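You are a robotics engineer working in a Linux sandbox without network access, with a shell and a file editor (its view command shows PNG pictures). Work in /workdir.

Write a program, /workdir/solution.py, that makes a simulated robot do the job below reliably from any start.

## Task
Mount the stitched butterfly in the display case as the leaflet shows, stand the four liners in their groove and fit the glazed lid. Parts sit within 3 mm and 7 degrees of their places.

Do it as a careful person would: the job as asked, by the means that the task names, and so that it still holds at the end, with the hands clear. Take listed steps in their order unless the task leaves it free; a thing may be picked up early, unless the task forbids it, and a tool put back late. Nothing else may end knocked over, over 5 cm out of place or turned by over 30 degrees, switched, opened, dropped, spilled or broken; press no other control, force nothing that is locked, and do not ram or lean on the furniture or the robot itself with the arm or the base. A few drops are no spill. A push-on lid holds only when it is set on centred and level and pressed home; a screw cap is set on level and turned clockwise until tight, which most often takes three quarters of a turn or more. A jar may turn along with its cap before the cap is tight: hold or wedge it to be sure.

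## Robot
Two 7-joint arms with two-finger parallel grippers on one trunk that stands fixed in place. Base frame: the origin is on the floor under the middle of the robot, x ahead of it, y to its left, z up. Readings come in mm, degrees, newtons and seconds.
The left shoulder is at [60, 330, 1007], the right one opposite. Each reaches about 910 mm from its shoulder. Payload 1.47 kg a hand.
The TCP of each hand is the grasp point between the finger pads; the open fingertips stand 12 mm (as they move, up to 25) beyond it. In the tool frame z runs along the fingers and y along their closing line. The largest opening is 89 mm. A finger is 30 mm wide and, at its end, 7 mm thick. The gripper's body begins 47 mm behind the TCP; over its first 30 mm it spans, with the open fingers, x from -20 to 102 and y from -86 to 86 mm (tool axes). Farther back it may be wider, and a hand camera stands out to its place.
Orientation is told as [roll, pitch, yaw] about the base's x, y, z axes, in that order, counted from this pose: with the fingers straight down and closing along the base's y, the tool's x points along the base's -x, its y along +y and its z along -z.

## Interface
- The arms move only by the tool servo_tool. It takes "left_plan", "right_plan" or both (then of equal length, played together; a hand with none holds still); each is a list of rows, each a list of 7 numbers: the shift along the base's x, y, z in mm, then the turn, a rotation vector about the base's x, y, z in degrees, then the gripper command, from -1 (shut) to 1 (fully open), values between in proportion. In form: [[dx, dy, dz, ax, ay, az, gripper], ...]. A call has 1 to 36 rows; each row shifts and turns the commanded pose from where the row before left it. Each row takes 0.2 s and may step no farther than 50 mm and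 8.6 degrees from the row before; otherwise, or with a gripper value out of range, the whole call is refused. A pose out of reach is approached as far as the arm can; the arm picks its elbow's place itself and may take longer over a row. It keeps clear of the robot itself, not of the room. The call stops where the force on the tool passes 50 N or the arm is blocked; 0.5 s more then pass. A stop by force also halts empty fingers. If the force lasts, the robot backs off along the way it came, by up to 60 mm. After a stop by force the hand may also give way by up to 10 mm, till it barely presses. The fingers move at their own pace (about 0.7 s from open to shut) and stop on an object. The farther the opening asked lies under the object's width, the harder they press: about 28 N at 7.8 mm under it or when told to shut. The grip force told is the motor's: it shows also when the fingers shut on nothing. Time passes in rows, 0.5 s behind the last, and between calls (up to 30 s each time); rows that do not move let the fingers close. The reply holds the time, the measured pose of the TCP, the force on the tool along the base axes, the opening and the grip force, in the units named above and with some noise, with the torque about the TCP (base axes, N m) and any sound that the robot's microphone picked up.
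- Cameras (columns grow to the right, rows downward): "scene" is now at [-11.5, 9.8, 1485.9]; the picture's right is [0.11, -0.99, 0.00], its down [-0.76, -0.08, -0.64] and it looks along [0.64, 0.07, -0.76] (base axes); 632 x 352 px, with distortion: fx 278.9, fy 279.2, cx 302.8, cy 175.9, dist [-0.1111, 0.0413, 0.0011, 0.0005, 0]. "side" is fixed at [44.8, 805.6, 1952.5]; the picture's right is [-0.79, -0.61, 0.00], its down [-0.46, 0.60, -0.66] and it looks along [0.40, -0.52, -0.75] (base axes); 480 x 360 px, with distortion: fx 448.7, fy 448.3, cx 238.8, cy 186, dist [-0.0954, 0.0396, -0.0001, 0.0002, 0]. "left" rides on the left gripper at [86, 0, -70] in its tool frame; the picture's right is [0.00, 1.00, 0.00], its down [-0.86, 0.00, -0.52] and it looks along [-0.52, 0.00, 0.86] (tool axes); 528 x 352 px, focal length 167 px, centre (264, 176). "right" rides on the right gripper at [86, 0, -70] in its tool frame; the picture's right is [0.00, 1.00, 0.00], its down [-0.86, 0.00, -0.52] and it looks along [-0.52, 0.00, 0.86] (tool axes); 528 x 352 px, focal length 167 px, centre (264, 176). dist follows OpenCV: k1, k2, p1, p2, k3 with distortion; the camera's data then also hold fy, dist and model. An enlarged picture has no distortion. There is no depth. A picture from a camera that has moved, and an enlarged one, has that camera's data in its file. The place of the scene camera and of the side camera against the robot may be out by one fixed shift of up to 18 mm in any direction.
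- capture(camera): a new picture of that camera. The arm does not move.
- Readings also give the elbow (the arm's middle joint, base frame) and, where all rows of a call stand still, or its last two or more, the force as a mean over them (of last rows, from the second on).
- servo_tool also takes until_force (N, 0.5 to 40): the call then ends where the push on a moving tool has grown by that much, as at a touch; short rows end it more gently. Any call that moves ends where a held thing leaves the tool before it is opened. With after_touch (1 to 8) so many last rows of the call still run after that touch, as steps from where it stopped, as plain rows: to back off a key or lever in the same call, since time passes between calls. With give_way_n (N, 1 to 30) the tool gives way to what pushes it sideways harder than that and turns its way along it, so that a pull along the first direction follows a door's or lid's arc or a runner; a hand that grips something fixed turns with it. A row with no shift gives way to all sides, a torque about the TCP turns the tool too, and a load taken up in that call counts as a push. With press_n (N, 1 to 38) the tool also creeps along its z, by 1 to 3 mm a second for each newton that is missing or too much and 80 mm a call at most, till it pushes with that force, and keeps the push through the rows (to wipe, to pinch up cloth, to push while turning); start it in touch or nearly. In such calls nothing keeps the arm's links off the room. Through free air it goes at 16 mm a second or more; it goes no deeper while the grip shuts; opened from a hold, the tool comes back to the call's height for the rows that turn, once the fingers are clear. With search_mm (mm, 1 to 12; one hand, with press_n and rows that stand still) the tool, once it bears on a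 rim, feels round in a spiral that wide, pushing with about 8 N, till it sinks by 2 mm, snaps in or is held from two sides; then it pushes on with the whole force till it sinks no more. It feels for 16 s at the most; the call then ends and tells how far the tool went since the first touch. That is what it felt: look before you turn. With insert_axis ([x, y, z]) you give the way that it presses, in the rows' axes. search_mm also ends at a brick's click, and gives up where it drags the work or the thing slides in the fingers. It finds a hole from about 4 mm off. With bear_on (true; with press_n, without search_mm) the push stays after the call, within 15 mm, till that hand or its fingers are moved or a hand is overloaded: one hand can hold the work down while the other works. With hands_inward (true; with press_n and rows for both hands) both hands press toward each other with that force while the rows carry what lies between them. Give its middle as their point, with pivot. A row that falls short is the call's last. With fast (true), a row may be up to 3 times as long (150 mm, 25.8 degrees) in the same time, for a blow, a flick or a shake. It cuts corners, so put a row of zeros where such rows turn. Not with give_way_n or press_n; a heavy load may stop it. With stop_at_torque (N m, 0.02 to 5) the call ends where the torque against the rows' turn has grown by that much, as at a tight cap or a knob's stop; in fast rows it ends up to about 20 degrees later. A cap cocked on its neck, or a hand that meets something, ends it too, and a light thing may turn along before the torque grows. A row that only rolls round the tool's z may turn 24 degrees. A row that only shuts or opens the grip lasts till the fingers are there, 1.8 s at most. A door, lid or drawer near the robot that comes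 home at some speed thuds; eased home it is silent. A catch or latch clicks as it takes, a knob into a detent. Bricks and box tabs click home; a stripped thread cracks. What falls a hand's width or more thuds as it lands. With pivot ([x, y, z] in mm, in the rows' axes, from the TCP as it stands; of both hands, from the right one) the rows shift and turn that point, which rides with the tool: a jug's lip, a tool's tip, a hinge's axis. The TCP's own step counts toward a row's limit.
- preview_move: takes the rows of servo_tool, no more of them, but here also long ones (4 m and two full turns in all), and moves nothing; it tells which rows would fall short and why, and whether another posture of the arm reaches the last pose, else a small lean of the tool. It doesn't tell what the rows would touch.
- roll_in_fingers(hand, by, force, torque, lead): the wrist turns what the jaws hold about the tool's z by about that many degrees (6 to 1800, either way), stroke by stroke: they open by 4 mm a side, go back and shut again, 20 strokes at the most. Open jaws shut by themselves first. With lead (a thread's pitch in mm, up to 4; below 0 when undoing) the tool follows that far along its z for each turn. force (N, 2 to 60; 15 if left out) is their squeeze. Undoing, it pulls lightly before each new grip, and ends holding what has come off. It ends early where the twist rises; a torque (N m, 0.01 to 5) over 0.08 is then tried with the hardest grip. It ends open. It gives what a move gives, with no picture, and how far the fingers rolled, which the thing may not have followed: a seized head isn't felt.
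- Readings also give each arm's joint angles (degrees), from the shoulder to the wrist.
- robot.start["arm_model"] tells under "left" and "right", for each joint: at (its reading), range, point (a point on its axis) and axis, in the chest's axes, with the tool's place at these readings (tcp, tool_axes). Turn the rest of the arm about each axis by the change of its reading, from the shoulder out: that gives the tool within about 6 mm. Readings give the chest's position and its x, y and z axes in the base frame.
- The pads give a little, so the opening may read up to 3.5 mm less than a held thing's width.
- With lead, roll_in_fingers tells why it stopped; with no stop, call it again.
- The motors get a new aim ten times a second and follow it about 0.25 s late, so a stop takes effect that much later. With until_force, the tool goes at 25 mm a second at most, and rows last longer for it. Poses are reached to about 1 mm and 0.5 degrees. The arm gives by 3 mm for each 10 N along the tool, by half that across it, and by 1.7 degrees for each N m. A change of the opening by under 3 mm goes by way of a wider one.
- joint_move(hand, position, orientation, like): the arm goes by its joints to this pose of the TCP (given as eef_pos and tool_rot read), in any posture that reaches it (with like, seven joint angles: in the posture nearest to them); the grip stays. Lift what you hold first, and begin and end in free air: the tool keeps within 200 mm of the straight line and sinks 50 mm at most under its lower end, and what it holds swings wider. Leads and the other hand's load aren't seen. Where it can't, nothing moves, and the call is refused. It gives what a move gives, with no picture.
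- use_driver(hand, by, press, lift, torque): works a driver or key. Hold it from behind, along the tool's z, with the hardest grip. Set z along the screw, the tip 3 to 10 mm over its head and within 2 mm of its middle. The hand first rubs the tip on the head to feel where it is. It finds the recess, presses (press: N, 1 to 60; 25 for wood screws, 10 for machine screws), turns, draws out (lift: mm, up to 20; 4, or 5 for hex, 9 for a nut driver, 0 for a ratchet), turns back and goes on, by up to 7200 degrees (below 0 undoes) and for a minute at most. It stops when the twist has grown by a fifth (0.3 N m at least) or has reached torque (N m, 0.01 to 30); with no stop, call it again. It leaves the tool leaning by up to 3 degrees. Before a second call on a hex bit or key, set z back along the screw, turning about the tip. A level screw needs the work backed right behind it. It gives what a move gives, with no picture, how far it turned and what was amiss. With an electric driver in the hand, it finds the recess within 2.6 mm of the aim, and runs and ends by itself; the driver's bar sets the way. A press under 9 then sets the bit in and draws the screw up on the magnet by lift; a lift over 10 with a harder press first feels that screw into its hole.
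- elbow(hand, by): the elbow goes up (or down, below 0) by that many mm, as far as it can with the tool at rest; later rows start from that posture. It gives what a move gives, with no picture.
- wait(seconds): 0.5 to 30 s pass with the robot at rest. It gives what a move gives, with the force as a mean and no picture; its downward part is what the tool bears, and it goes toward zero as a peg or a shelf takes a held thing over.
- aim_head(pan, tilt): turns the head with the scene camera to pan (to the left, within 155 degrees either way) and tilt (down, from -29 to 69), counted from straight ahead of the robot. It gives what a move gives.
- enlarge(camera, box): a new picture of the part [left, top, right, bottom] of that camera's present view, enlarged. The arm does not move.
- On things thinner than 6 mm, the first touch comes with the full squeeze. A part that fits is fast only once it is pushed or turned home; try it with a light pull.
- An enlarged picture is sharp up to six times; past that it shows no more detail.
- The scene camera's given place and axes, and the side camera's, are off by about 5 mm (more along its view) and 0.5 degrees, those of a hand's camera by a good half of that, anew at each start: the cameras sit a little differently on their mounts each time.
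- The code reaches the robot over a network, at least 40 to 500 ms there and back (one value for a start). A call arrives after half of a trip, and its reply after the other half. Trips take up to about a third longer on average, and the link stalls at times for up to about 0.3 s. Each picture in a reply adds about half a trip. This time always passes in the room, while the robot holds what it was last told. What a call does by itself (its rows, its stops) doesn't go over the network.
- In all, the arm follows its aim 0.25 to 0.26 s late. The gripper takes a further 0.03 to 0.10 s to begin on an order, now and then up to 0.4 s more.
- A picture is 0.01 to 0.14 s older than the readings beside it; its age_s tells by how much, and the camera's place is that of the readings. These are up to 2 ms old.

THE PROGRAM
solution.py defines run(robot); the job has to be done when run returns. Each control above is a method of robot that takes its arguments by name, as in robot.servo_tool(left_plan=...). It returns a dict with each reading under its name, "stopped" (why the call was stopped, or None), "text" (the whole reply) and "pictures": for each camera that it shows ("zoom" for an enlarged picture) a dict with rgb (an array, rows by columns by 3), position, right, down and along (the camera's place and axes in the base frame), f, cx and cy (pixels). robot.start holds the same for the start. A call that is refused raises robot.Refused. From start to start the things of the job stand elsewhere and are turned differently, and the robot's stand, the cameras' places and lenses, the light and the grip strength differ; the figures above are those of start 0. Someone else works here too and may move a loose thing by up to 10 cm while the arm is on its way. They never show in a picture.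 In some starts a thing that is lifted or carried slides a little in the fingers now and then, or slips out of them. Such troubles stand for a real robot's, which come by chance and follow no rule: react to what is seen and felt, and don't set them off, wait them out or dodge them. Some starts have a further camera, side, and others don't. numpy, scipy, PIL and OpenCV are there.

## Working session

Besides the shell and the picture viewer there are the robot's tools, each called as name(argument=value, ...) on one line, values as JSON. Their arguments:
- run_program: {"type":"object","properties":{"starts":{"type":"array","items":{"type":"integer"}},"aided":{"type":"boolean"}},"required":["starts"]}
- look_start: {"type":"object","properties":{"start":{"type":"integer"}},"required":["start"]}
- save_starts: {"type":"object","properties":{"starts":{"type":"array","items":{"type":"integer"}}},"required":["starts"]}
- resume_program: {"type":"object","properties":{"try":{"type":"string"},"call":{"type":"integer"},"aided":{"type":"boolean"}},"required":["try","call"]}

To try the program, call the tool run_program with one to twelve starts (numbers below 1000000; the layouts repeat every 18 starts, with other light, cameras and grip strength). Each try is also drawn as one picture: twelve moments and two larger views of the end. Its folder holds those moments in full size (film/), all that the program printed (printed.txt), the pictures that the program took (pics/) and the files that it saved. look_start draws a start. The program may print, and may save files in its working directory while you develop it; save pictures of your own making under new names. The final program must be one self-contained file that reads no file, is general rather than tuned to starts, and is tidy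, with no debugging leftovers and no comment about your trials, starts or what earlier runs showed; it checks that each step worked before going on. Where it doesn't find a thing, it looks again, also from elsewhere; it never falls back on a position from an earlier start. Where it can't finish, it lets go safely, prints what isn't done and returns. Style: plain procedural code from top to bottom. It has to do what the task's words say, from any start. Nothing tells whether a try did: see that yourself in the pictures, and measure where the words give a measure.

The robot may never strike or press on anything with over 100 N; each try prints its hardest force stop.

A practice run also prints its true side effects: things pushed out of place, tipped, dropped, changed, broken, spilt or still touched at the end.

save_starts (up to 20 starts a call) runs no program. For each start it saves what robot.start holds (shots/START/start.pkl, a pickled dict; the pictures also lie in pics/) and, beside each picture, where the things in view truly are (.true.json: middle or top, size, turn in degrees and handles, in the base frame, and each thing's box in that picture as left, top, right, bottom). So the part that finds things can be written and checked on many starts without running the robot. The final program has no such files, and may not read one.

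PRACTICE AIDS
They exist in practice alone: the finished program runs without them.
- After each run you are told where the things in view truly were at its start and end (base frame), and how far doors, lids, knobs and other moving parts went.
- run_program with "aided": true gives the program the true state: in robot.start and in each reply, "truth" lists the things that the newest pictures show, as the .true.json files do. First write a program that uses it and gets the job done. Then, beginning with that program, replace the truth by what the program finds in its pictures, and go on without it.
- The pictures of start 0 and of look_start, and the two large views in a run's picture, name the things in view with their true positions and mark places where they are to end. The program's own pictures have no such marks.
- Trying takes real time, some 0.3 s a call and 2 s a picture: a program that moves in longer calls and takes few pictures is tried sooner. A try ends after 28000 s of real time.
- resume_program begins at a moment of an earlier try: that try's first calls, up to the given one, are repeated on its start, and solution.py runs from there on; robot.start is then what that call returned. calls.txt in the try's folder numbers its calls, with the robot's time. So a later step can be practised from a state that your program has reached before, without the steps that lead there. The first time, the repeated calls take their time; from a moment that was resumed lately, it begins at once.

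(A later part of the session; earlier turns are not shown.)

```bash
cd /workdir; cat src/5_find.py; cat dev/build.py; cat dev/ev.sh dev/lq.sh
```

```text
# ---------------------------------------------------------------- finding things

FLAT = [10, 10, 0, 0, 0, 8]
PLUM = [-1, 3, -1]


def stored_liners():
    return [name for name in LINERS if name not in STATE["at"]]


def outlines(name):
    """What shows of a thing as it now is: shapes with their tones and the solids that cover them."""
    shape = THINGS[name]["shape"]
    if name == "case" and "lid" in STATE["mounted"]:
        return [([slab(190, 160, 0, WALL + THINGS["lid"]["top"])], -1, [])]
    if name == "case":
        return [(shape, -1, [solid for part in STATE["mounted"] for solid in solids(part, THINGS[part]["seat"])])]
    if name == "block":
        return [(shape, -1, [carry(THINGS[part]["stand"], slab(THINGS[part]["length"], 12, 0, 38)) for part in stored_liners()])]
    if name == "body":
        return [(shape[:4], -1, shape[4:]), (shape[4:], 0, shape[:4])]
    return [(shape, 0 if name in LINERS else -1, [])]


def fit_thing(name, pose, pics, spread, reach):
    """Fits a thing's outlines; a large one also from a wall's thickness away, where one edge may pass for the next."""
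    pose, share = fit(outlines(name), pose, shaded(pics, PLUM) if name == "body" else pics, spread, reach)
    if name not in ("case", "lid", "block") or share > 0.92:
        return pose, share
    others = [fit(outlines(name), pose @ shift(*aside), pics, spread, 4) for aside in ((0, 9), (0, -9), (9, 0), (-9, 0))]
    return max([(pose, share)] + others, key=lambda result: result[1] + support(outlines(name), result[0], pics))


def follow(name, pose, pics, spread, reach=4):
    """A thing's exact pose from pictures that show it near this pose, or None."""
    if name in WINGS:
        return follow_wing(name, pose, pics)
    pose, share = fit_thing(name, pose, pics, spread, reach)
    return pose if share > 0.52 or (name in ("case", "lid") and support(outlines(name), pose, pics) > 0.65) else None


def follow_liner(name, pose, pic):
    """The exact pose of a liner that stands level in line with the hand's camera, or None."""
    slides = np.arange(-10, 10, 0.1)
    end = np.sign(carry(inv(pose), pic["pose"][:3, 3])[0]) * THINGS[name]["length"] / 2
    upper, lower = [project(pic, carry(pose, [[[end + slide, y, z] for y in (-1.5, 0, 1.5)] for slide in slides])) for z in (36, 1)]
    edges = [upper, np.where(lower[..., 1:] < upper[..., 1:], lower, upper)]
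    steps = sum(np.prod([contrast(pic, pixels, np.array([0, -span]), 1).mean(1) for span in (1.2, 4)], 0) ** 0.25 for pixels in edges)
    pose, share = fit([([THINGS[name]["strip"]], 1, [])], pose @ shift(slides[steps.argmax()]), [pic], [0, 1, 0, 0, 0, 0.3], 2.5)
    return pose if share > 0.5 and steps.max() > 6 else None


def survey():
    """A picture of the whole work place, with the arms out of the way."""
    for hand in SIDE:
        park(hand)
    STATE["survey"] = look("scene", box((380, 850), (-600, 600), [STATE["table"]]))


def rough_places(name, expected):
    """Where a large thing may be: where it was last seen, else what looks like it in a survey."""
    if name in STATE["at"]:
        yield STATE["at"][name]
    for attempt in range(2):
        if attempt or name in STATE["at"]:
            survey()
        found = sightings(name, STATE["survey"], (620, 0), 620)
        yield from sorted(found[:3], key=lambda pose: norm(pose[:2, 3] - expected[:2]))


def is_other(name, pose):
    """Tells whether a pose is just where another thing of the same colour is known to be."""
    return any(norm(middle(other, STATE["at"][other]) - middle(name, pose)) < 15 for other in STATE["at"]
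               if other != name and THINGS[other].get("pattern", "-")[0] == THINGS[name]["pattern"][0])


def find_large(name, hand, expected):
    """Finds the case, the lid, the board or the liner block on the table."""
    for guess in rough_places(name, expected):
        pic = look_down(hand, carry(guess, [0, 0, 20]), 170, 250, -20)
        for rough in sightings(name, pic, guess[:3, 3], 130)[:2] + [guess]:
            spread = FLAT if hand in STATE["calibrated"] else [10, 10, 3, 0, 0, 8]
            pose, share = best_fit(fit_thing(name, rough @ turn(z=angle), [pic], spread, 16)
                                   for angle in ((0, 180) if name == "case" and name not in STATE["at"] else (0,)))
            if share > 0.68 and abs(pose[2, 3] - STATE["table"]) < 15 and not is_other(name, pose):
                STATE["at"][name] = pose
                return pose
    raise Unfinished("the " + name + " isn't to be seen")


def sight_in(camera, name, pics, spread):
    """Works out how a camera really sits, from its pictures of one thing. Tells whether they agree."""
    pose, mount = upright(STATE["at"][name], STATE["table"]), STATE["mount"][camera]

    def placed(change):
        return [{**pic, "pose": nudged(pic["given"], mount + change)} for pic in pics]

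    for reach in (10, 6, 4, 2.5, 1.5, 1, 1):
        marks = [edge_marks(*outlines(name)[0], pose, pic, reach) for pic in placed(0)]
        change = solve(lambda change: np.concatenate([edge_misfit(m, nudged(pose, change[6:]), pic) for m, pic
                                                      in zip(marks, placed(change[:6]))]), [5] * 3 + [0.5] * 3 + spread, reach / 5)
        mount, pose = mount + change[:6], nudged(pose, change[6:])
    if min(fit(outlines(name), pose, [pic], [0.01] * 6, 1)[1] for pic in placed(0)) < 0.55:
        return False
    STATE["mount"][camera], STATE["at"][name] = mount, pose
    STATE["calibrated"].append(camera)
    return True


def calibrate(hand, name):
    """Looks at a thing from several sides to learn how the hand's camera sits."""
    for _ in range(3):
        spot = carry(STATE["at"][name], [0, 0, PAD])
        views = ((140, 250, 20, 10, 60), (110, 150, 30, 0, 0), (130, 190, 0, 12, -60), (130, 170, -70, 40, -120))
        pics = [look_down(hand, spot, *view, swing * SIDE[hand]) for *view, swing in views]
        if sight_in(hand, name, pics, [5, 5, 0, 0, 0, 3]):
            return
        find_large(name, hand, spot)
    raise Unfinished("the " + hand + " camera's pictures don't agree")


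def calibrate_head():
    for _ in range(3):
        park("left")
        case = STATE["at"]["case"]
        pic = look("scene", case[:3, 3] + ring(170))
        for rough in sightings("case", pic, case[:3, 3], 50)[:1]:
            STATE["mount"]["scene"] = offset(pic["given"], shift(*case[:2, 3] - rough[:2, 3]) @ pic["pose"])
            if sight_in("scene", "case", [pic], [0] * 6):
                return
        STATE["mount"]["scene"] = np.zeros(6)
        find_large("case", "left", case[:3, 3])
    raise Unfinished("the head camera doesn't show the case")


def two_views(spot, leeway=0):
    """Two pictures of a pose, from places in line with the arm, or turned by the leeway to lie across its x axis."""
    outward = np.degrees(np.arctan2(*(spot[:3, 3] - shoulder("left"))[1::-1]))
    swing = max((outward, outward - leeway, outward + leeway), key=lambda angle: abs(wrapped(angle - heading(spot), 180)))
    return [look_down("left", spot[:3, 3], 52, 160, ahead, tilt, swing) for ahead, tilt in ((-10, 14), (75, 4))]


def identify_wing(names, guess):
    """Takes a close look at what may be one of these wings and learns its stitching. Gives its name and pose, or None."""
    face = guess @ shift(z=THINGS[names[0]]["top"] + 3)
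    pics = two_views(face)
    face = surface(pics, face, ring(22))
    found = read_wing(pics[0], face, names) if face is not None else None
    if found:
        learn_wing(*found, pics[0])
    return found


def recognise_wing(name, guess):
    """Looks from all sides at what may be a learnt wing. Gives its name and pose, or None."""
    spot = carry(guess, [0, 0, 22])
    pics = [look_down("left", spot, 50, 140, 110, 0, swing) for swing in (90, 0, -90, -180)]
    for pic in pics:
        pose = match_wing(name, spot, pic)
        pose = pose if pose is None else follow_wing(name, pose, pics)
        if pose is not None:
            return name, pose
    return None


def raised(pose, height, pic):
    """A pose moved along its line of sight to this height over the table."""
    sight = pose[:3, 3] - pic["pose"][:3, 3]
    return shift(*sight * (STATE["table"] + height - pose[2, 3]) / sight[2]) @ pose


def shows_tab(pose, pic):
    """Tells whether the body's light tab is where it would show, if it points up."""
    tab, back = map_coordinates(pic["gray"], project(pic, carry(pose, [[0, 0, 2], [0, -16, 28]])).T[::-1], order=1)
    return lean(pose) < 110 or tab > back + 30


def identify_body(guess, wide):
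    """Takes a close look at what may be the body, standing or lying. Gives its name and pose, or None."""
    axis = guess @ shift(z=THINGS["body"]["pattern"][4])
    whole = shaded(two_views(raised(axis, 22, wide), 45), PLUM)
    pics = without(whole, solids("case", STATE["at"]["case"])[:4])
    spindle_only = [(THINGS["body"]["shape"][:3], -1, [])]
    pose, _ = best_fit(fit(spindle_only, raised(axis, height, wide) @ turn(z=angle) @ shift(0, 2.5, -28), pics, [5, 5, 5, 8, 0, 8], 10)
                       for angle in (75, 105, -75, -105) for height in (6, 20, 36))
    for turns in ([turn(y=roll) for roll in range(-180, 180, 15)], [turn(z=0), turn(z=180)]):
        results = [fit(outlines("body"), pose @ shift(z=28) @ spin @ shift(z=-28), pics, [2, 2, 2, 3, 8, 3], 2.5) for spin in turns]
        pose, _ = best_fit((pose, share * all(shows_tab(pose, pic) for pic in pics)) for pose, share in results)
    if lean(pose) < 8:
        pose, _ = fit(outlines("body"), upright(pose @ shift(z=28)) @ shift(z=-28), pics, [5, 5, 6, 0, 0, 10], 2.5)
    share = np.mean([fit(outlines("body"), pose, [pic], [1, 1, 1, 0, 0, 0], 1.5)[1] for pic in whole])
    return ("body", pose) if share > 0.68 else None


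def search_places(name):
    """Where to look for a part: where it was last, on its way from where it came, and around the case."""
    case, places = STATE["at"]["case"], []
    if name in STATE["at"]:
        last, first = STATE["at"][name][:3, 3], STATE["home"][name][:3, 3]
        places = [last + (first - last) * min(1, back / (norm(first - last) + 1)) for back in (25, 150)]
    places += [carry(case, [x, y, 0]) for x, y in ((-250, 0), (-130, -50), (-250, 120), (0, 0), (-380, -40), (150, 0))]
    return [np.r_[place[:2], STATE["table"] + 20] for place in places]


def find_part(names):
    """Looks from several places for one of these parts of the butterfly, and notes its pose."""
    refused = []
    for place, (least, *view) in product(search_places(names[0]), ((0.2, 300, 0), (0.1, 220, 170, -5, 20), (0.1, 220, 170, -5, -70))):
        pic = look_down("left", place, 190, *view)
        for guess in sorted(sightings(names[0], pic, place, 200, least)[:3], key=lambda pose: norm(pose[:3, 3] - place)):
            if is_other(names[0], guess) or sum(norm(guess[:3, 3] - spot) < 15 for spot in refused) > 1:
                continue
            found = (identify_body(guess, pic) if names == ["body"] else recognise_wing(names[0], guess)
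                     if names[0] in STATE["stitches"] else identify_wing(names, guess))
            if found:
                STATE["at"][found[0]] = found[1]
                STATE["home"].setdefault(*found)
                return
            refused.append(guess[:3, 3])
    raise Unfinished("the " + names[0] + " isn't to be seen")


def known_liners(but):
    """The solids of the liners that stand in the block or in the case."""
    poses = {name: STATE["at"]["block"] @ THINGS[name]["stand"] for name in stored_liners()}
    poses.update({name: STATE["at"]["case"] @ THINGS[name]["seat"] for name in LINERS if name in STATE["mounted"]})
    return [corners(name, pose) for name, pose in poses.items() if name != but]


def search_views(name, radius):
    """Each place where a part may be, with three pictures of it; then the same places from other sides."""
    for swing, place in product((0, 45), search_places(name)):
        hand = "left" if place[1] > 60 else "right"
        views = ((-30, 20, swing), (70, 4, swing), (70, 4, swing + 70))
        yield place, [look_down(hand, place, radius, 220, ahead, tilt, -turned * SIDE[hand]) for ahead, tilt, turned in views]


def mistaken(pose, others, pics):
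    """Tells whether a liner at this pose would be where one of the others is, or mostly in line with them in the pictures."""
    points = carry(pose, np.linspace([-50, 0, 18.5], [50, 0, 18.5], 9))
    in_line = [np.min([outside(hull(pic, other), project(pic, points)) for other in others], 0) < 2 for pic in pics]
    return np.mean(in_line) > 0.6 or any(gap(points[4:5], other) < 4 for other in others)


def lying(name, pose, level):
    """A liner's pose, laid flat at this height over the table."""
    along = np.degrees(np.arctan2(pose[1, 0], pose[0, 0]))
    return shift(*middle(name, pose)[:2], STATE["table"] + level + 3) @ turn(z=along) @ turn(x=90) @ shift(z=-18.5)


def fit_liner(name, guess, pics):
    """Fits a loose liner near a guess. What nearly lies flat on the table, the block or the board is taken to do so."""
    length, pose = THINGS[name]["length"], guess @ shift(z=37) @ turn(x=180) if guess[2, 2] < 0 else guess
    upper = box((-length / 2, length / 2), [3 * np.sign(pose[2, 1])], (1, 36)) if lean(pose) > 50 else THINGS[name]["strip"]
    pose, share = fit([([slab(length, 6, 0.3, 36.7)], 0, []), ([upper], 0, [])], pose, pics, [5] * 6, 2.5)
    heights = corners(name, pose)[:, 2] - STATE["table"]
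    for level in (0, 14):
        if np.abs(heights - level - 5).max() < 10:
            pose = lying(name, pose, level)
    face = box((-length / 2, length / 2), [2], (0, 37))
    flat, flat_share = fit(outlines(name) + [([face], 0, [])], lying(name, guess, 0), pics, [5, 0, 5, 0, 5, 0], 6)
    return best_fit([(pose, share * (heights.min() > -7)), (flat, flat_share + 0.1)])


def find_loose_liner(name):
    for _, pics in search_views(name, 145):
        others, results, tried = known_liners(name), [], []
        for guess, score in liner_guesses(name, pics):
            centre = middle(name, guess)
            if len(tried) > 4 or score < 0.7:
                break
            if all(norm(centre - spot) > 6 for spot in tried) and not mistaken(guess, others, pics):
                tried.append(centre)
                pose, share = fit_liner(name, guess, shaded(pics, [-0.7, 0, 1.7]))
                results.append((pose, 0 if mistaken(pose, others, pics) else (share + score) / 2))
        if results and best_fit(results)[1] > 0.74:
            return best_fit(results)[0]
    raise Unfinished("the " + name + " isn't to be seen")


def find_loose_lid():
    case = solids("case", STATE["at"]["case"])[:4]
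    for place, pics in search_views("lid", 180):
        results = []
        bare = {**pics[0], "rgb": pics[0]["rgb"].copy()}
        for wall in case:
            cv2.fillConvexPoly(bare["rgb"], np.int32(hull(bare, wall)[1]), (255, 255, 255))
        guesses = [shift(z=up) @ guess for up in (10, 30, 50)
                   for guess in sightings("lid", {**bare, "pose": shift(z=-up) @ bare["pose"]}, place, 150, 0.1)[:2]]
        for pose in guesses + [STATE["at"]["case"] @ shift(z=WALL + 4)]:
            for _ in range(2):
                pose, _ = fit(outlines("lid"), pose, pics, [10, 10, 10, 6, 6, 8], 16)
            results.append((pose, fit(outlines("lid"), pose, without(pics, case), [0.01] * 6, 1)[1]))
        if best_fit(results)[1] > 0.63:
            return best_fit(results)[0]
    raise Unfinished("the lid isn't to be seen")


def find(name):
    """Notes where a part is now."""
    at = STATE["at"]
    if name in stored_liners():
        with suppress(Unfinished):
            find_large("block", "right", at["block"][:3, 3])
        at[name] = STATE["home"][name] = at["block"] @ THINGS[name]["stand"]
    elif name in LINERS:
        at[name] = find_loose_liner(name)
    elif name == "lid" and name not in STATE["home"]:
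        STATE["home"][name] = find_large("lid", "right", at["lid"][:3, 3])
    elif name == "lid":
        at[name] = find_loose_lid()
    else:
        find_part([name])
import sys, glob, pickle, base64, zlib
src=''.join(open(f).read() for f in sorted(glob.glob('/workdir/src/[0-9]_*.py')))
if len(sys.argv)>1 and sys.argv[1]=='final':
    open('/workdir/solution.py','w').write(src); sys.exit()
res='';n=0;code=''
if len(sys.argv)>2 and sys.argv[1]=='exp': code=open(sys.argv[2]).read()
elif len(sys.argv)>2:   # build.py run call [code]
    n=int(sys.argv[2]); st=pickle.load(open(glob.glob(f'/workdir/runs/{sys.argv[1]}*/state{n:03d}.pkl')[0],'rb'))
    for w in st['whole'].values(): w['shape']=w['gray'].shape; w.pop('rgb',None); w.pop('gray')
    for s in st['stitches'].values(): s['looks']=s['looks']
    res=base64.b85encode(zlib.compress(pickle.dumps(st))).decode(); code=open(sys.argv[3]).read() if len(sys.argv)>3 else 'job()'
tr=open('/workdir/dev/trace.txt').read().split()
open('/workdir/solution.py','w').write(src+f'\n_RESUME={res!r}\n_RESUME_N={n}\n_RESUME_CODE={code!r}\n_TRACE={tr!r}\n'+open('/workdir/dev/debug.py').read())
#!/bin/bash
for d in /workdir/runs/$1*; do echo -n "$(basename $d): "; grep -E "> (set_down|hand_over|sweep_clear|take_out|goes_home|plan_pick|press_home .* 30)|< (take_hold False|insert False|insert_liner False|press_home False|hand_over None)|the held|out of reach|blocked" $d/log.txt | sed -E 's/^\[([0-9]+)\] +\..*the held.*/\1 SLIP/; s/^\[([0-9]+)\] +\..*out of reach.*/\1 REACH/; s/^\[([0-9]+)\] +\..*blocked.*/\1 BLOCKED/; s/^\[([0-9]+)\] +[<>] /\1 /; s/ \(.*//; s/ (left|right) *$//; s/ left 30//; s/ +$//; s/left /L/; s/right /R/; s/ wing//; s/ liner//' | tr '\n' ';'; echo; done
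#!/bin/bash
W=${W:-230} /workdir/dev/lg.sh $1 $2 $3 | sed -E 's/ J \[[^]]*\]//; s/stopped in row [0-9]+ \((left|right) hand\): //' | grep -v "fit .*share 0.[0-4]"
```

```bash
cd /workdir/dev; cat debug.py | head -90; cat lg.sh; cat e14.py; W=210 ./lq.sh 035_start407 84 150
```

```text
# ======== debug add-on (not part of the final program)
import pickle as _pk, time as _tm, traceback as _tb
np.set_printoptions(precision=2, suppress=True, linewidth=200)
_D = {"n": 0, "k": 0, "depth": 0}
_log = open("log.txt", "w")
def LOG(*a): print(f"[{_D['n']}]" + " " * _D["depth"], *a, file=_log, flush=True)
def SH(T): return "None" if T is None else f"({T[0,3]:.1f},{T[1,3]:.1f},{T[2,3]:.1f}|{heading(T):.1f},{lean(T):.1f})"
def _fmt(v):
    if isinstance(v, np.ndarray) and v.shape == (4, 4): return SH(v)
    if isinstance(v, (tuple, list)): return "[" + ",".join(_fmt(x) for x in v[:3]) + "]"
    if isinstance(v, dict): return "pic"
    if isinstance(v, np.ndarray) and v.size > 6: return "arr"
    if isinstance(v, (float, np.floating)): return f"{v:.2f}"
    return str(v)[:60]
_order = order
def order(control, **a):
    try: r = _order(control, **a)
    except STATE["robot"].Refused as e: LOG("  REFUSED", control, a.get("hand"), np.round(a.get("position", 0)), np.round(a.get("orientation", 0)), str(e)[:200]); raise
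    _D["n"] += 1
    if r.get("time_s", 0) > _D.get("cap", 1e9): raise RuntimeError("time cap")
    if control == "servo_tool":
        h = "left" if "left_plan" in a else "right"; rows = np.array(a[h + "_plan"])
        extra = [l for l in r["text"].split("\n") if any(w in l.lower() for w in ("sound", "click", "thud", "short", "search", "felt", "stop", "slid", "left the"))]
        LOG("  .", h[0], len(rows), rows[:, :3].sum(0).round(1), f"g{(rows[-1,6]+1)*44.5:.0f}", {k: v for k, v in a.items() if "plan" not in k} or "", SH(hand_pose(h)), "F", r[h + "_wrist_force"], "M", r[h + "_moment"], "w", r[h + "_width"], r[h + "_gripper_force"], "J", [int(j) for j in r[h + "_joint angles"]], *[e.replace("the force on the tool changed by as much as was asked; the commanded pose now lies on the row's line, as far along as the tool got", "TOUCH")[:260] for e in extra])
    elif control not in ("enlarge",): LOG("  .", control, r.get("stopped") or "", STATE["read"].get(a.get("hand", "") + "_joint angles", ""), SH(hand_pose(a["hand"])) if "hand" in a else "", "t", STATE["read"]["time_s"])
    if "truth" in r and control == "enlarge":
        ch = []
        for t in r["truth"]:
            if "centre" in t and "yaw" in t:
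                key = (t["name"], tuple(t["centre"]), t["yaw"], t["tilt"])
                if key not in _D.setdefault("seen", set()): _D["seen"].add(key); ch.append(f"{t['name']}{[int(x) for x in t['centre']]}y{t['yaw']:.0f}t{t['tilt']}")
        if ch: LOG("  T", *ch)
    return r
_look = look
def look(camera, points):
    p = _look(camera, points); p["n"] = _D["n"]; p["camera"] = camera
    _pk.dump({k: v for k, v in p.items() if k not in ("rgb", "gray")}, open(f"look{_D['n']:03d}.pkl", "wb")); return p
def _overlay(tag, shape, pose, pics):
    ims = []
    for p in pics[:2]:
        im = np.ascontiguousarray(p["rgb"].astype(np.uint8)[:, :, ::-1])
        for ss, col in ((p["blockers"], (255, 0, 255)), ([carry(pose, s) for s in shape], (0, 255, 0))):
            for s in ss: cv2.polylines(im, [(np.clip(hull(p, s)[1], -3000, 3000) * 16).astype(np.int32)], True, col, 1, cv2.LINE_AA, 4)
        ims.append(im)
    _D["k"] += 1
    cv2.imwrite(f"ov{_D['n']:03d}_{_D['k']:03d}_{tag}.jpg", np.hstack([np.pad(i, ((0, max(j.shape[0] for j in ims) - i.shape[0]), (0, 0), (0, 0))) for i in ims]), [cv2.IMWRITE_JPEG_QUALITY, 88])
_fit = fit
def fit(outs, pose, pics, spread, reach):
    out = _fit(outs, pose, pics, spread, reach); shape = [s for o in outs for s in o[0]]
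    tag = next((n.replace(" ", "") for n, t in THINGS.items() if t["shape"] is outs[0][0]), "")
    if tag:
        LOG("  fit", tag, [p.get("n") for p in pics], SH(out[0]), "d", offset(pose, out[0]), f"share {out[1]:.2f}")
        if reach > 1 and (out[1] > 0.5 or reach < 10): _overlay(tag, shape, out[0], pics)
    return out
def _trace(name):
    f = globals()[name]
    def g(*a, **k):
        LOG(">", name, *[_fmt(x) for x in a]); _D["depth"] += 1
        if name in _CHECK: _pk.dump({k2: v for k2, v in STATE.items() if k2 not in ("robot", "read", "survey")}, open(f"state{_D['n']:03d}.pkl", "wb"))
        try: r = f(*a, **k)
        finally: _D["depth"] -= 1
        if r is not None or name in ("hover", "gauge", "follow_wing", "surface", "read_wing"): LOG("<", name, _fmt(r), offset(np.eye(4), r) if name in ("hover", "gauge") and r is not None else offset(STATE["at"]["case"] @ THINGS[a[0]]["seat"], STATE["at"][a[0]]) if name == "is_seated" else "")
        if name == "sight_in": LOG(STATE["mount"][a[0]], SH(STATE["at"][a[1]]))
        return r
    globals()[name] = g
_CHECK = ("look_over", "mount", "put_back", "make_room", "pick_up", "find_part", "find_loose_liner", "find_loose_lid")
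for _n in _TRACE:
    if _n in globals(): _trace(_n)
def job():
    for group in (BUTTERFLY, LINERS):
        for name in group:
            if name not in STATE["mounted"]: mount(name)
        if group is LINERS or LINERS[0] not in STATE["mounted"]: look_over()
    mount("lid")
    put_back()
_run = run
def run(robot):
    t0 = _tm.time()
    try:
        if _RESUME:
            import base64, zlib
            STATE.update(_pk.loads(zlib.decompress(base64.b85decode(_RESUME))), robot=robot, read=dict(robot.start))
            for c, w in STATE["whole"].items(): w["gray"] = np.zeros(w.pop("shape"))
            _D["n"] = _RESUME_N
            order("servo_tool", left_plan=[[0] * 6 + [float(np.clip(STATE["width"]["left"] / 44.5 - 1, -1, 1))]])
            exec(_RESUME_CODE, globals())
        elif _RESUME_CODE: begin(robot); exec(_RESUME_CODE, globals())
        else: _run(robot)
#!/bin/bash
# lg.sh run from to : compact log
awk -v a=${2:-0} -v b=${3:-99999} '{n=substr($1,2)+0; if(n>=a&&n<=b)print}' /workdir/runs/$1*/log.txt | sed -E 's/ +/ /g; s/ M \[[^]]*\]//; s/, /,/g; s/\{.until_force.: ([0-9]+)\}/uf\1/; s/ d \[[^]]*\]//' | cut -c1-${W:-210}
_lo = lift_out
def lift_out(name, hand, held):
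    r = _lo(name, hand, held); LOG("WEIGHT", name, r, order("wait", seconds=2)[hand + "_wrist_force"]); return r
def tilt(name, angle):
    find(name)
    pose = STATE["at"][name]
    hand, (grip, width) = easiest(["right"], both_ways(THINGS[name]["grip"], 6), [pose])
    take_hold(name, hand, grip, width)
    pose = STATE["at"][name]; held = held_at(hand, pose, grip)
    move(hand, [pose @ shift(z=6) @ turn(x=angle) @ shift(z=-4.5) @ inv(held)], step=3)
    set_fingers(hand, 16)
    move(hand, [hand_pose(hand) @ shift(z=45)], step=8)
    STATE["tried"][name] = []
    LOG("DROP", name)
_D["cap"] = 900
try:
    make_room()
    find_part(["body"])
    STATE["at"]["body"] = shift(z=-6 if lean(STATE["at"]["body"]) < 5 else 0) @ STATE["at"]["body"]
    mount("body")
    for n, a in zip(LINERS, (-10, 10, -10, 10)):
        tilt(n, a); mount(n)
except Unfinished as e: LOG("UNFINISHED", e); print("UNFINISHED", e)
[84] . l 1 [0. 0. 0.] g1 (601.3,205.3,803.9|-89.8,0.2) F [0.2,-0.4,0.4] w 10.1 26.5
[84] < lift_out True 
[85] . wait t 151.8
[85] WEIGHT body True [-0.1,-0.8,-0.1]
[85] < pick_up [left,(0.0,0.1,-48.2|0.0,0.0)] 
[85] > insert body left (0.0,0.1,-48.2|0.0,0.0)
[85] > gauge body left (0.0,0.1,-48.2|0.0,0.0) (0.0,-13.0,14.0|0.0,0.0)
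[85] > hover body left (0.0,0.1,-48.2|0.0,0.0) (0.0,-13.0,14.0|0.0,0.0)
[86] . l 18 [ -20.8 -262.3 24.3] g1 (581.5,-57.0,829.2|-89.3,0.1) F [-0.7,0.8,-0.9] w 10.1 27.5
[87] . l 1 [0. 0. 0.] g1 (581.6,-57.1,829.3|-89.3,0.1) F [0.3,0.9,0.2] w 10.1 28.2
[88] T butterfly body[582,-57,802]y-89t1
[88] fit case [88] (593.2,-57.0,740.0|-89.2,0.0) share 1.00
[89] . l 2 [ -1.5 -0.1 -19.1] g1 (579.2,-57.4,808.8|-89.3,0.1) F [0.2,0.3,0.8] w 10.1 28.0
[90] . l 1 [0. 0. 0.] g1 (579.6,-57.5,809.7|-89.3,0.1) F [-0.6,0.7,-0.3] w 10.1 27.9
[91] T butterfly body[580,-57,783]y-89t0
[91] fit case [91] (593.3,-57.2,740.0|-89.2,0.0) share 0.93
[91] < hover (0.0,0.1,-48.2|0.0,0.0) [ 0. 0.08 -48.24 0. 0. 0. ]
[92] . l 10 [ 0. 0. -20.] g1 uf8 (579.4,-56.7,798.1|-89.3,0.1) F [0.2,0.5,1.5] w 10.1 28.1 TOUCH
[93] . l 1 [0. 0. 0.] g1 (579.4,-56.7,798.1|-89.3,0.1) F [1.1,-0.2,0.6] w 10.1 27.9
[93] > regrip body left (579.6,-56.6,754.0|-89.3,0.0)
[94] . l 3 [0. 0. 0.] g14 (579.4,-56.7,798.2|-89.3,0.1) F [0.3,0.6,0.8] w 13.5 0.1
[95] . l 3 [0. 0. 4.2] g14 uf4 (580.3,-56.8,802.0|-89.3,0.1) F [-0.5,-0.1,-0.4] w 13.5 0.2
[96] . l 3 [0. 0. 0.] g1 (580.3,-56.8,801.9|-89.3,0.1) F [-0.6,0.1,0.2] w 10.0 28.0
[97] T display case[594,-58,756]y-89t0 butterfly body[580,-57,771]y-89t1
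[97] fit case [97] (594.0,-57.7,740.0|-89.2,0.0) share 0.90
[97] fit case [97] (594.1,-67.1,740.0|-89.2,0.0) share 0.52
[97] fit case [97] (593.9,-48.1,740.0|-89.2,0.0) share 0.50
[98] . l 1 [0. 0. 3.] g1 (580.2,-56.8,804.9|-89.3,0.1) F [0.5,0.4,-0.4] w 10.0 28.2
[98] < gauge (-0.1,-0.8,-47.9|0.0,0.1) [ -0.11 -0.82 -47.9 -0.1 -0.1 0. ]
[99] . l 4 [14.5 -1.1 -1. ] g1 (594.0,-57.1,804.5|-89.3,0.1) F [-0.6,0.4,-0.1] w 10.0 27.3
[100] . l 3 [ 0.7 -0.8 -0.6] g1 (594.7,-58.9,803.5|-88.8,0.1) F [-0.4,-0.4,-1.1] w 10.0 27.8
[101] . l 3 [0. 1. 0.4] g1 (594.6,-57.7,804.4|-89.3,0.1) F [-0.1,0.5,0.1] w 10.0 27.5
[102] . l 7 [ 0. 0. -10.] g1 uf20 (595.5,-58.4,801.7|-89.3,0.2) F [-4.1,2.3,10.9] w 10.0 28.1
[103] . l 5 [0. 0. 0.] g1 {'press_n': 12,'search_mm': 2} (594.5,-58.8,801.7|-89.8,0.5) F [-0.8,1.4,8.3] w 10.0 27.9
[104] . l 1 [0. 0. 8.2] g1 (592.3,-56.6,803.7|-89.3,0.2) F [0.5,-0.1,0.6] w 10.0 28.2
[104] > gauge body left (-0.1,-0.8,-47.9|0.0,0.1) (0.0,-13.0,14.0|0.0,0.0)
[104] > hover body left (-0.1,-0.8,-47.9|0.0,0.1) (0.0,-13.0,14.0|0.0,0.0)
[105] . l 5 [-10.6 -1.4 24.2] g1 (581.7,-59.1,828.6|-89.3,0.3) F [-0.5,0.1,-0.5] w 10.0 27.8
[106] . l 1 [0. 0. 0.] g1 (581.9,-58.9,828.6|-89.3,0.3) F [0.5,0.0,0.2] w 10.0 27.5
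[107] T butterfly body[582,-59,798]y-89t0
[107] fit case [107] (594.4,-58.5,740.0|-89.1,0.0) share 1.00
[108] . l 2 [ 0.3 0. -18.7] g1 (581.1,-59.6,808.9|-89.3,0.3) F [-0.3,-1.5,-0.1] w 10.0 27.4
[109] . l 1 [0. 0. 0.] g1 (581.1,-59.6,809.3|-89.2,0.3) F [0.1,0.3,-0.5] w 10.0 28.0
[110] T butterfly body[581,-59,778]y-89t0
[110] fit case [110] (594.2,-58.6,740.0|-89.1,0.0) share 0.91
[110] fit case [110] (594.3,-67.8,740.0|-89.1,0.0) share 0.56
[110] < hover (-0.1,-0.8,-47.9|0.0,0.1) [ -0.11 -0.82 -47.9 -0.1 -0.1 0. ]
[111] . l 10 [ 0. 0. -20.] g1 uf8 (582.6,-59.2,801.7|-89.3,0.3) F [0.6,0.5,0.0] w 10.0 27.9 TOUCH
[112] . l 1 [0. 0. 0.] g1 (582.6,-59.2,801.7|-89.3,0.3) F [0.4,-0.3,-0.3] w 10.0 28.2
[112] > regrip body left (581.9,-58.8,754.0|-89.3,0.0)
[113] T display case[594,-59,756]y-89t0 butterfly body[582,-59,771]y-89t0
[113] fit case [113] (594.9,-58.9,740.0|-89.1,0.0) share 0.91
[113] fit case [113] (595.1,-68.5,740.0|-89.1,0.0) share 0.55
[113] fit case [113] (594.8,-49.2,740.0|-89.1,0.0) share 0.57
[114] . l 1 [0. 0. 3.] g1 (581.4,-58.9,804.8|-89.3,0.3) F [0.0,0.7,-0.7] w 10.0 27.8
[114] < gauge (-0.1,-0.8,-47.7|0.0,0.3) [ -0.11 -0.82 -47.7 -0.1 -0.3 0. ]
[115] . l 4 [14.3 -0.4 -1.1] g1 (595.5,-58.1,803.4|-88.9,0.1) F [0.5,0.2,-0.6] w 10.0 27.8
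[116] . l 3 [ 0.2 -1.2 0.3] g1 (596.8,-59.2,803.8|-88.9,0.5) F [-0.3,0.1,-0.2] w 10.0 21.0
[117] . l 3 [-1.1 -0.1 -0.1] g1 (595.6,-60.0,803.9|-89.4,0.1) F [0.5,1.9,0.4] w 10.0 28.1
[118] . l 3 [ 0.1 0.7 -0.2] g1 (595.7,-60.1,803.9|-88.9,0.1) F [0.3,-0.4,2.7] w 10.0 27.8
[119] . l 3 [-0. 0.8 -0.2] g1 (595.6,-59.9,803.9|-88.9,0.4) F [-0.2,-1.9,2.2] w 10.0 28.4
[120] . l 3 [ 0.1 0.6 -0.2] g1 (595.3,-58.2,803.4|-89.4,0.3) F [0.0,-1.3,2.7] w 10.0 28.0
[121] . l 7 [ 0. 0. -9.2] g1 uf20 (595.7,-58.6,803.3|-89.5,0.5) F [-5.7,3.1,16.0] w 10.0 27.5
[122] . l 5 [0. 0. 0.] g1 {'press_n': 12,'search_mm': 3} (594.0,-61.5,803.8|-89.8,0.6) F [4.0,0.2,7.0] w 10.0 27.7
[123] . l 1 [0. 0. 5.9] g1 (591.7,-62.8,805.6|-89.4,0.7) F [-0.6,1.6,-0.1] w 10.0 28.3
[123] > gauge body left (-0.1,-0.8,-47.7|0.0,0.3) (0.0,-13.0,14.0|0.0,0.0)
[123] > hover body left (-0.1,-0.8,-47.7|0.0,0.3) (0.0,-13.0,14.0|0.0,0.0)
[124] . l 5 [-9. 3.3 22.1] g1 (582.7,-59.9,826.7|-89.0,0.2) F [0.4,-0.7,0.3] w 10.0 28.2
[125] . l 1 [0. 0. 0.] g1 (582.7,-59.9,826.7|-89.0,0.2) F [-0.1,0.4,0.1] w 10.0 27.9
[126] T display case[593,-62,756]y-89t0 butterfly body[573,-60,788]y-89t36
[126] fit case [126] (593.1,-62.2,740.0|-88.8,0.0) share 0.93
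[127] . l 2 [ -1.9 -2.9 -17. ] g1 (579.6,-62.2,809.1|-89.0,0.3) F [0.5,-0.3,-0.7] w 10.0 27.9
[128] . l 1 [0. 0. 0.] g1 (580.0,-62.1,809.6|-89.0,0.2) F [-0.9,0.1,-0.4] w 10.0 28.2
[129] T butterfly body[570,-62,772]y-89t36
[129] fit case [129] (593.3,-62.3,740.0|-88.7,0.0) share 0.91
[129] fit case [129] (593.1,-52.6,740.0|-88.7,0.0) share 0.50
[129] < hover (-0.1,-0.8,-47.7|0.0,0.3) [ -0.11 -0.82 -47.7 -0.1 -0.3 0. ]
[130] . l 3 [ 1.1 -0.8 0.1] g1 (580.8,-62.5,809.7|-88.5,0.4) F [-0.8,0.6,0.1] w 10.0 28.6
[131] . l 10 [ 0. 0. -20.] g1 uf8 (582.1,-63.3,807.6|-88.5,0.4) F [0.2,-0.3,0.3] w 10.0 27.6 TOUCH
[132] . l 1 [0. 0. 0.] g1 (582.1,-63.3,807.5|-88.5,0.4) F [0.3,0.2,0.3] w 10.0 27.8
[132] > regrip body left (581.6,-63.0,754.0|-88.5,0.0)
[133] . l 3 [0. 0. 0.] g14 (582.1,-63.3,807.6|-88.5,0.4) F [-0.1,0.3,0.0] w 14.0 0.2
[134] . l 3 [ 0. 0. -5.2] g14 uf4 (581.2,-62.7,802.6|-88.5,0.4) F [-0.4,0.1,0.3] w 14.0 0.1
[135] . l 3 [0. 0. 0.] g1 (581.8,-62.7,803.4|-88.5,0.4) F [0.6,0.1,0.6] w 9.9 27.7
[136] T display case[594,-63,756]y-89t0 butterfly body[570,-63,768]y-88t44
[136] fit case [136] (594.2,-63.2,740.0|-88.7,0.0) share 0.91
[137] . l 1 [0. 0. 3.] g1 (580.7,-62.8,805.6|-88.5,0.4) F [0.1,-0.8,0.5] w 9.9 28.0
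[137] < gauge (0.5,-0.5,-49.4|-0.0,0.4) [ 0.5 -0.55 -49.4 -0.4 -0.2 -0. ]
[138] . l 4 [13.7 -0.1 -0.2] g1 (595.3,-62.6,805.0|-88.5,0.4) F [0.0,0.2,-0.1] w 9.9 27.6
[139] . l 3 [-0.9 -0.3 0.4] g1 (594.3,-63.7,806.3|-89.0,0.4) F [-0.4,1.0,0.0] w 9.9 27.8
[140] . l 3 [ 0.1 0.8 -0.9] g1 (594.1,-62.7,805.3|-89.0,0.4) F [-0.7,-0.1,0.5] w 9.9 27.8
[141] . l 7 [ 0. 0. -9.4] g1 uf20 (596.1,-63.0,802.8|-89.1,0.1) F [-0.2,0.9,8.0] w 9.9 28.2
[142] . l 5 [0. 0. 0.] g1 {'press_n': 12,'search_mm': 4} (591.5,-64.3,800.2|-86.4,1.5) F [1.6,-3.4,6.9] w 9.9 27.6
[143] . l 1 [0. 0. 0.] g1 (591.4,-64.3,800.2|-86.4,1.5) F [1.5,-3.0,6.7] w 9.9 28.1
[143] < insert True 
[144] . l 3 [0. 0. 0.] g15 (591.4,-64.3,800.4|-86.4,1.5) F [-0.4,-0.2,0.3] w 15.2 0.0
[145] . l 5 [ 0. 0. 35.] g15 (590.2,-60.6,829.5|-86.4,1.3) F [-1.3,-0.3,-0.7] w 15.2 0.0
[145] > press_home body left
[145] > feel left (594.2,-63.2,780.0|-86.4,0.0) 15 9
[146] . l 2 [ 4. -2.6 -13.9] g0 (595.9,-62.6,818.4|-86.3,0.2) F [1.6,0.4,4.8] w 0.0 22.9
[147] . l 17 [ -1.7 -0.6 -30.3] g0 uf15 (595.0,-62.5,805.2|-86.5,0.5) F [0.8,0.3,2.9] w 5.6 0.2 stops so far: 1,the hardest at 50 N the force on the tool pa
[147] < feel 0.90 
[148] . l 3 [ 0. 0. 35.] g0 (594.4,-62.1,839.7|-86.5,0.4) F [0.3,-0.6,-0.4] w 0.1 22.8 stops so far: 1,the hardest at 50 N
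[148] < press_home True 
[148] > is_seated body left
[149] T display case[575,-66,756]y-89t0 butterfly body[572,-66,763]y-89t0
[149] < is_seated False [ 0. 0. 0. 0. 0. -0.]
[149] > find_part [body]
[150] . l 5 [-59.1 24. 127.7] g89 (536.0,-36.8,966.6|-89.7,18.1) F [-0.4,0.1,0.3] w 88.9 0.2 stops so far: 1,the hardest at 50 N
```

```bash
cd /workdir/dev; grep -n "wait" /workdir/runs/035_start407/calls.txt | head -5; grep -n "wait" /workdir/runs/035_start407/log.txt | head -12 | cut -c1-300; head -c 600 /workdir/runs/035_start407/printed.txt
```

```text
83:83 148.3 s wait
85:85 151.8 s wait
161:161 300.5 s wait
163:163 304.0 s wait
188:188 346.0 s wait
136:[83]      . wait    t 148.3
139:[85]     . wait    t 151.8
280:[161]      . wait    t 300.5
283:[163]     . wait    t 304.0
331:[188]      . wait    t 346.0
334:[190]     . wait    t 349.5
430:[243]      . wait    t 447.8
433:[245]     . wait    t 451.4
521:[293]      . wait    t 533.5
524:[295]     . wait    t 537.0
607:[342]      . wait    t 618.6
610:[344]     . wait    t 622.1
calls 446 real 735 sim 794.0 mounted 5
```

```bash
cd /workdir; cat > solution.py <<'EOF'
def run(robot):
    for s in (0.5, 2, 2, 2, 2, 5, 5, 5, 10, 10, 10):
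        r = robot.wait(seconds=s)
        print(s, {k: v for k, v in r.items() if "force" in k.lower() and "gripper" not in k})
    print(r["text"]); print(list(r))
    for n in (5, 5, 5, 10, 10, 10, 20, 20, 20):
        r = robot.servo_tool(right_plan=[[0]*6+[1]]*n)
        print(n, {k: v for k, v in r.items() if "force" in k.lower() and "gripper" not in k})
    print(r["text"]); print(list(r))
EOF
```

```text
(no output)
```

run_program(starts=[0], aided=true)

```text
start 0: the program ran to its end; ended at 90 s after 20 calls; force stops 0; side effects: none; picture: runs/036_start0/film.png
truly, at the start (base frame, mm): display case middle [782.0, 17.0, 756.0], turned -92.0 degrees; hind wing middle [571.0, 219.0, 755.0], turned -106.0 degrees; fore wing middle [664.0, 208.0, 759.0], turned -106.0 degrees; hind wing middle [607.0, 346.0, 755.0], turned -106.0 degrees; fore wing middle [692.0, 307.0, 759.0], turned -106.0 degrees; butterfly body middle [751.0, 273.0, 745.0], turned 165.0 degrees; long liner middle [663.0, 25.0, 763.0], turned -90.0 degrees; long liner middle [627.0, 25.0, 763.0], turned -90.0 degrees; short liner middle [591.0, 25.0, 763.0], turned -90.0 degrees; short liner middle [555.0, 24.0, 763.0], turned -90.0 degrees; glazed lid middle [633.0, -229.0, 754.0], turned -155.0 degrees; liner block middle [609.0, 25.0, 747.0], turned -90.0 degrees
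truly, at the end (base frame, mm): display case middle [782.0, 17.0, 756.0], turned -92.0 degrees; hind wing middle [571.0, 219.0, 755.0], turned -106.0 degrees; fore wing middle [664.0, 208.0, 759.0], turned -106.0 degrees; hind wing middle [607.0, 346.0, 755.0], turned -106.0 degrees; fore wing middle [692.0, 307.0, 759.0], turned -106.0 degrees; butterfly body middle [751.0, 273.0, 745.0], turned 165.0 degrees; long liner middle [663.0, 25.0, 763.0], turned -90.0 degrees; long liner middle [627.0, 25.0, 763.0], turned -90.0 degrees; short liner middle [591.0, 25.0, 763.0], turned -90.0 degrees; short liner middle [555.0, 24.0, 763.0], turned -90.0 degrees; glazed lid middle [633.0, -229.0, 754.0], turned -155.0 degrees; liner block middle [609.0, 25.0, 747.0], turned -90.0 degrees
, -0.1], 'right_mean force': [-0.09, -0.01, 0.1]}
5 {'left_wrist_force': [-0.8, 0.8, 0.8], 'left_mean force': [0.03, 0.13, -0.04], 'right_wrist_force': [0.3, -0.4, 0.3], 'right_mean force': [0.22, -0.16, -0.1]}
10 {'left_wrist_force': [-1.1, -0.2, 0.3], 'left_mean force': [0.06, 0.04, -0.25], 'right_wrist_force': [0.2, -0.3, -0.2], 'right_mean force': [-0.03, 0.07, -0.06]}
10 {'left_wrist_force': [0.2, -0.9, 0.0], 'left_mean force': [0.09, 0.06, 0.0], 'right_wrist_force': [0.1, 0.1, -0.4], 'right_mean force': [-0.02, -0.02, 0.01]}
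10 {'left_wrist_force': [-0.1, 0.5, 0.4], 'left_mean force': [-0.02, 0.02, 0.0], 'right_wrist_force': [0.1, 0.3, -0.6], 'right_mean force': [0.05, 0.0, -0.04]}
20 {'left_wrist_force': [0.6, -0.7, 0.3], 'left_mean force': [0.17, 0.09, 0.01], 'right_wrist_force': [0.6, 0.0, -0.1], 'right_mean force': [0.0, 0.04, 0.0]}
20 {'left_wrist_force': [-1.6, 1.0, 0.5], 'left_mean force': [-0.09, -0.12, -0.03], 'right_wrist_force': [0.7, 0.1, -0.6], 'right_mean force': [-0.08, -0.12, 0.02]}
20 {'left_wrist_force': [0.1, -0.4, 0.9], 'left_mean force': [0.06, -0.04, -0.07], 'right_wrist_force': [1.2, -0.1, 0.0], 'right_mean force': [0.03, -0.03, 0.05]}
time_s: 89.4
left_eef_pos: [331.2, 624.8, 1045.3]
left_tool_rot: [0.0, 0.0, 0.0]
left_wrist_force: [0.1, -0.4, 0.9]
left_mean force: [0.06, -0.04, -0.07]
left_moment: [-0.02, 0.0, 0.0]
left_width: 89.0
left_gripper_force: 0.0
left_joint angles: [-55.8, -15.4, 7.4, 119.9, 2.0, 75.4, 130.8]
left_elbow: [49.8, 302.0, 1303.7]
right_eef_pos: [445.9, -123.6, 1026.6]
right_tool_rot: [0.0, 0.0, 0.0]
right_wrist_force: [1.2, -0.1, 0.0]
right_mean force: [0.03, -0.03, 0.05]
right_moment: [0.0, 0.01, -0.01]
right_width: 88.8
right_gripper_force: 0.0
right_joint angles: [42.5, -8.1, -13.5, 115.7, -2.0, 72.2, -150.2]
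right_elbow: [74.7, -334.6, 1302.7]
right joints allow a turn about the tool's z of: [330.0, -20.0]
chest position: [-0.0, 0.0, 1007.1]
chest axes: [[1.0, 0.0, 0.0], [0.0, 1.0, 0.0], [0.0, 0.0, 1.0]]
head pan, tilt: [6.2, 49.9]
['stopped', 'text', 'time_s', 'left_eef_pos', 'left_tool_rot', 'left_wrist_force', 'left_mean force', 'left_moment', 'left_width', 'left_gripper_force', 'left_joint angles', 'left_elbow', 'right_eef_pos', 'right_tool_rot', 'right_wrist_force', 'right_mean force', 'right_moment', 'right_width', 'right_gripper_force', 'right_joint angles', 'right_elbow', "right joints allow a turn about the tool's z of", 'chest position', 'chest axes', 'head pan, tilt', 'truth', 'pictures']
```

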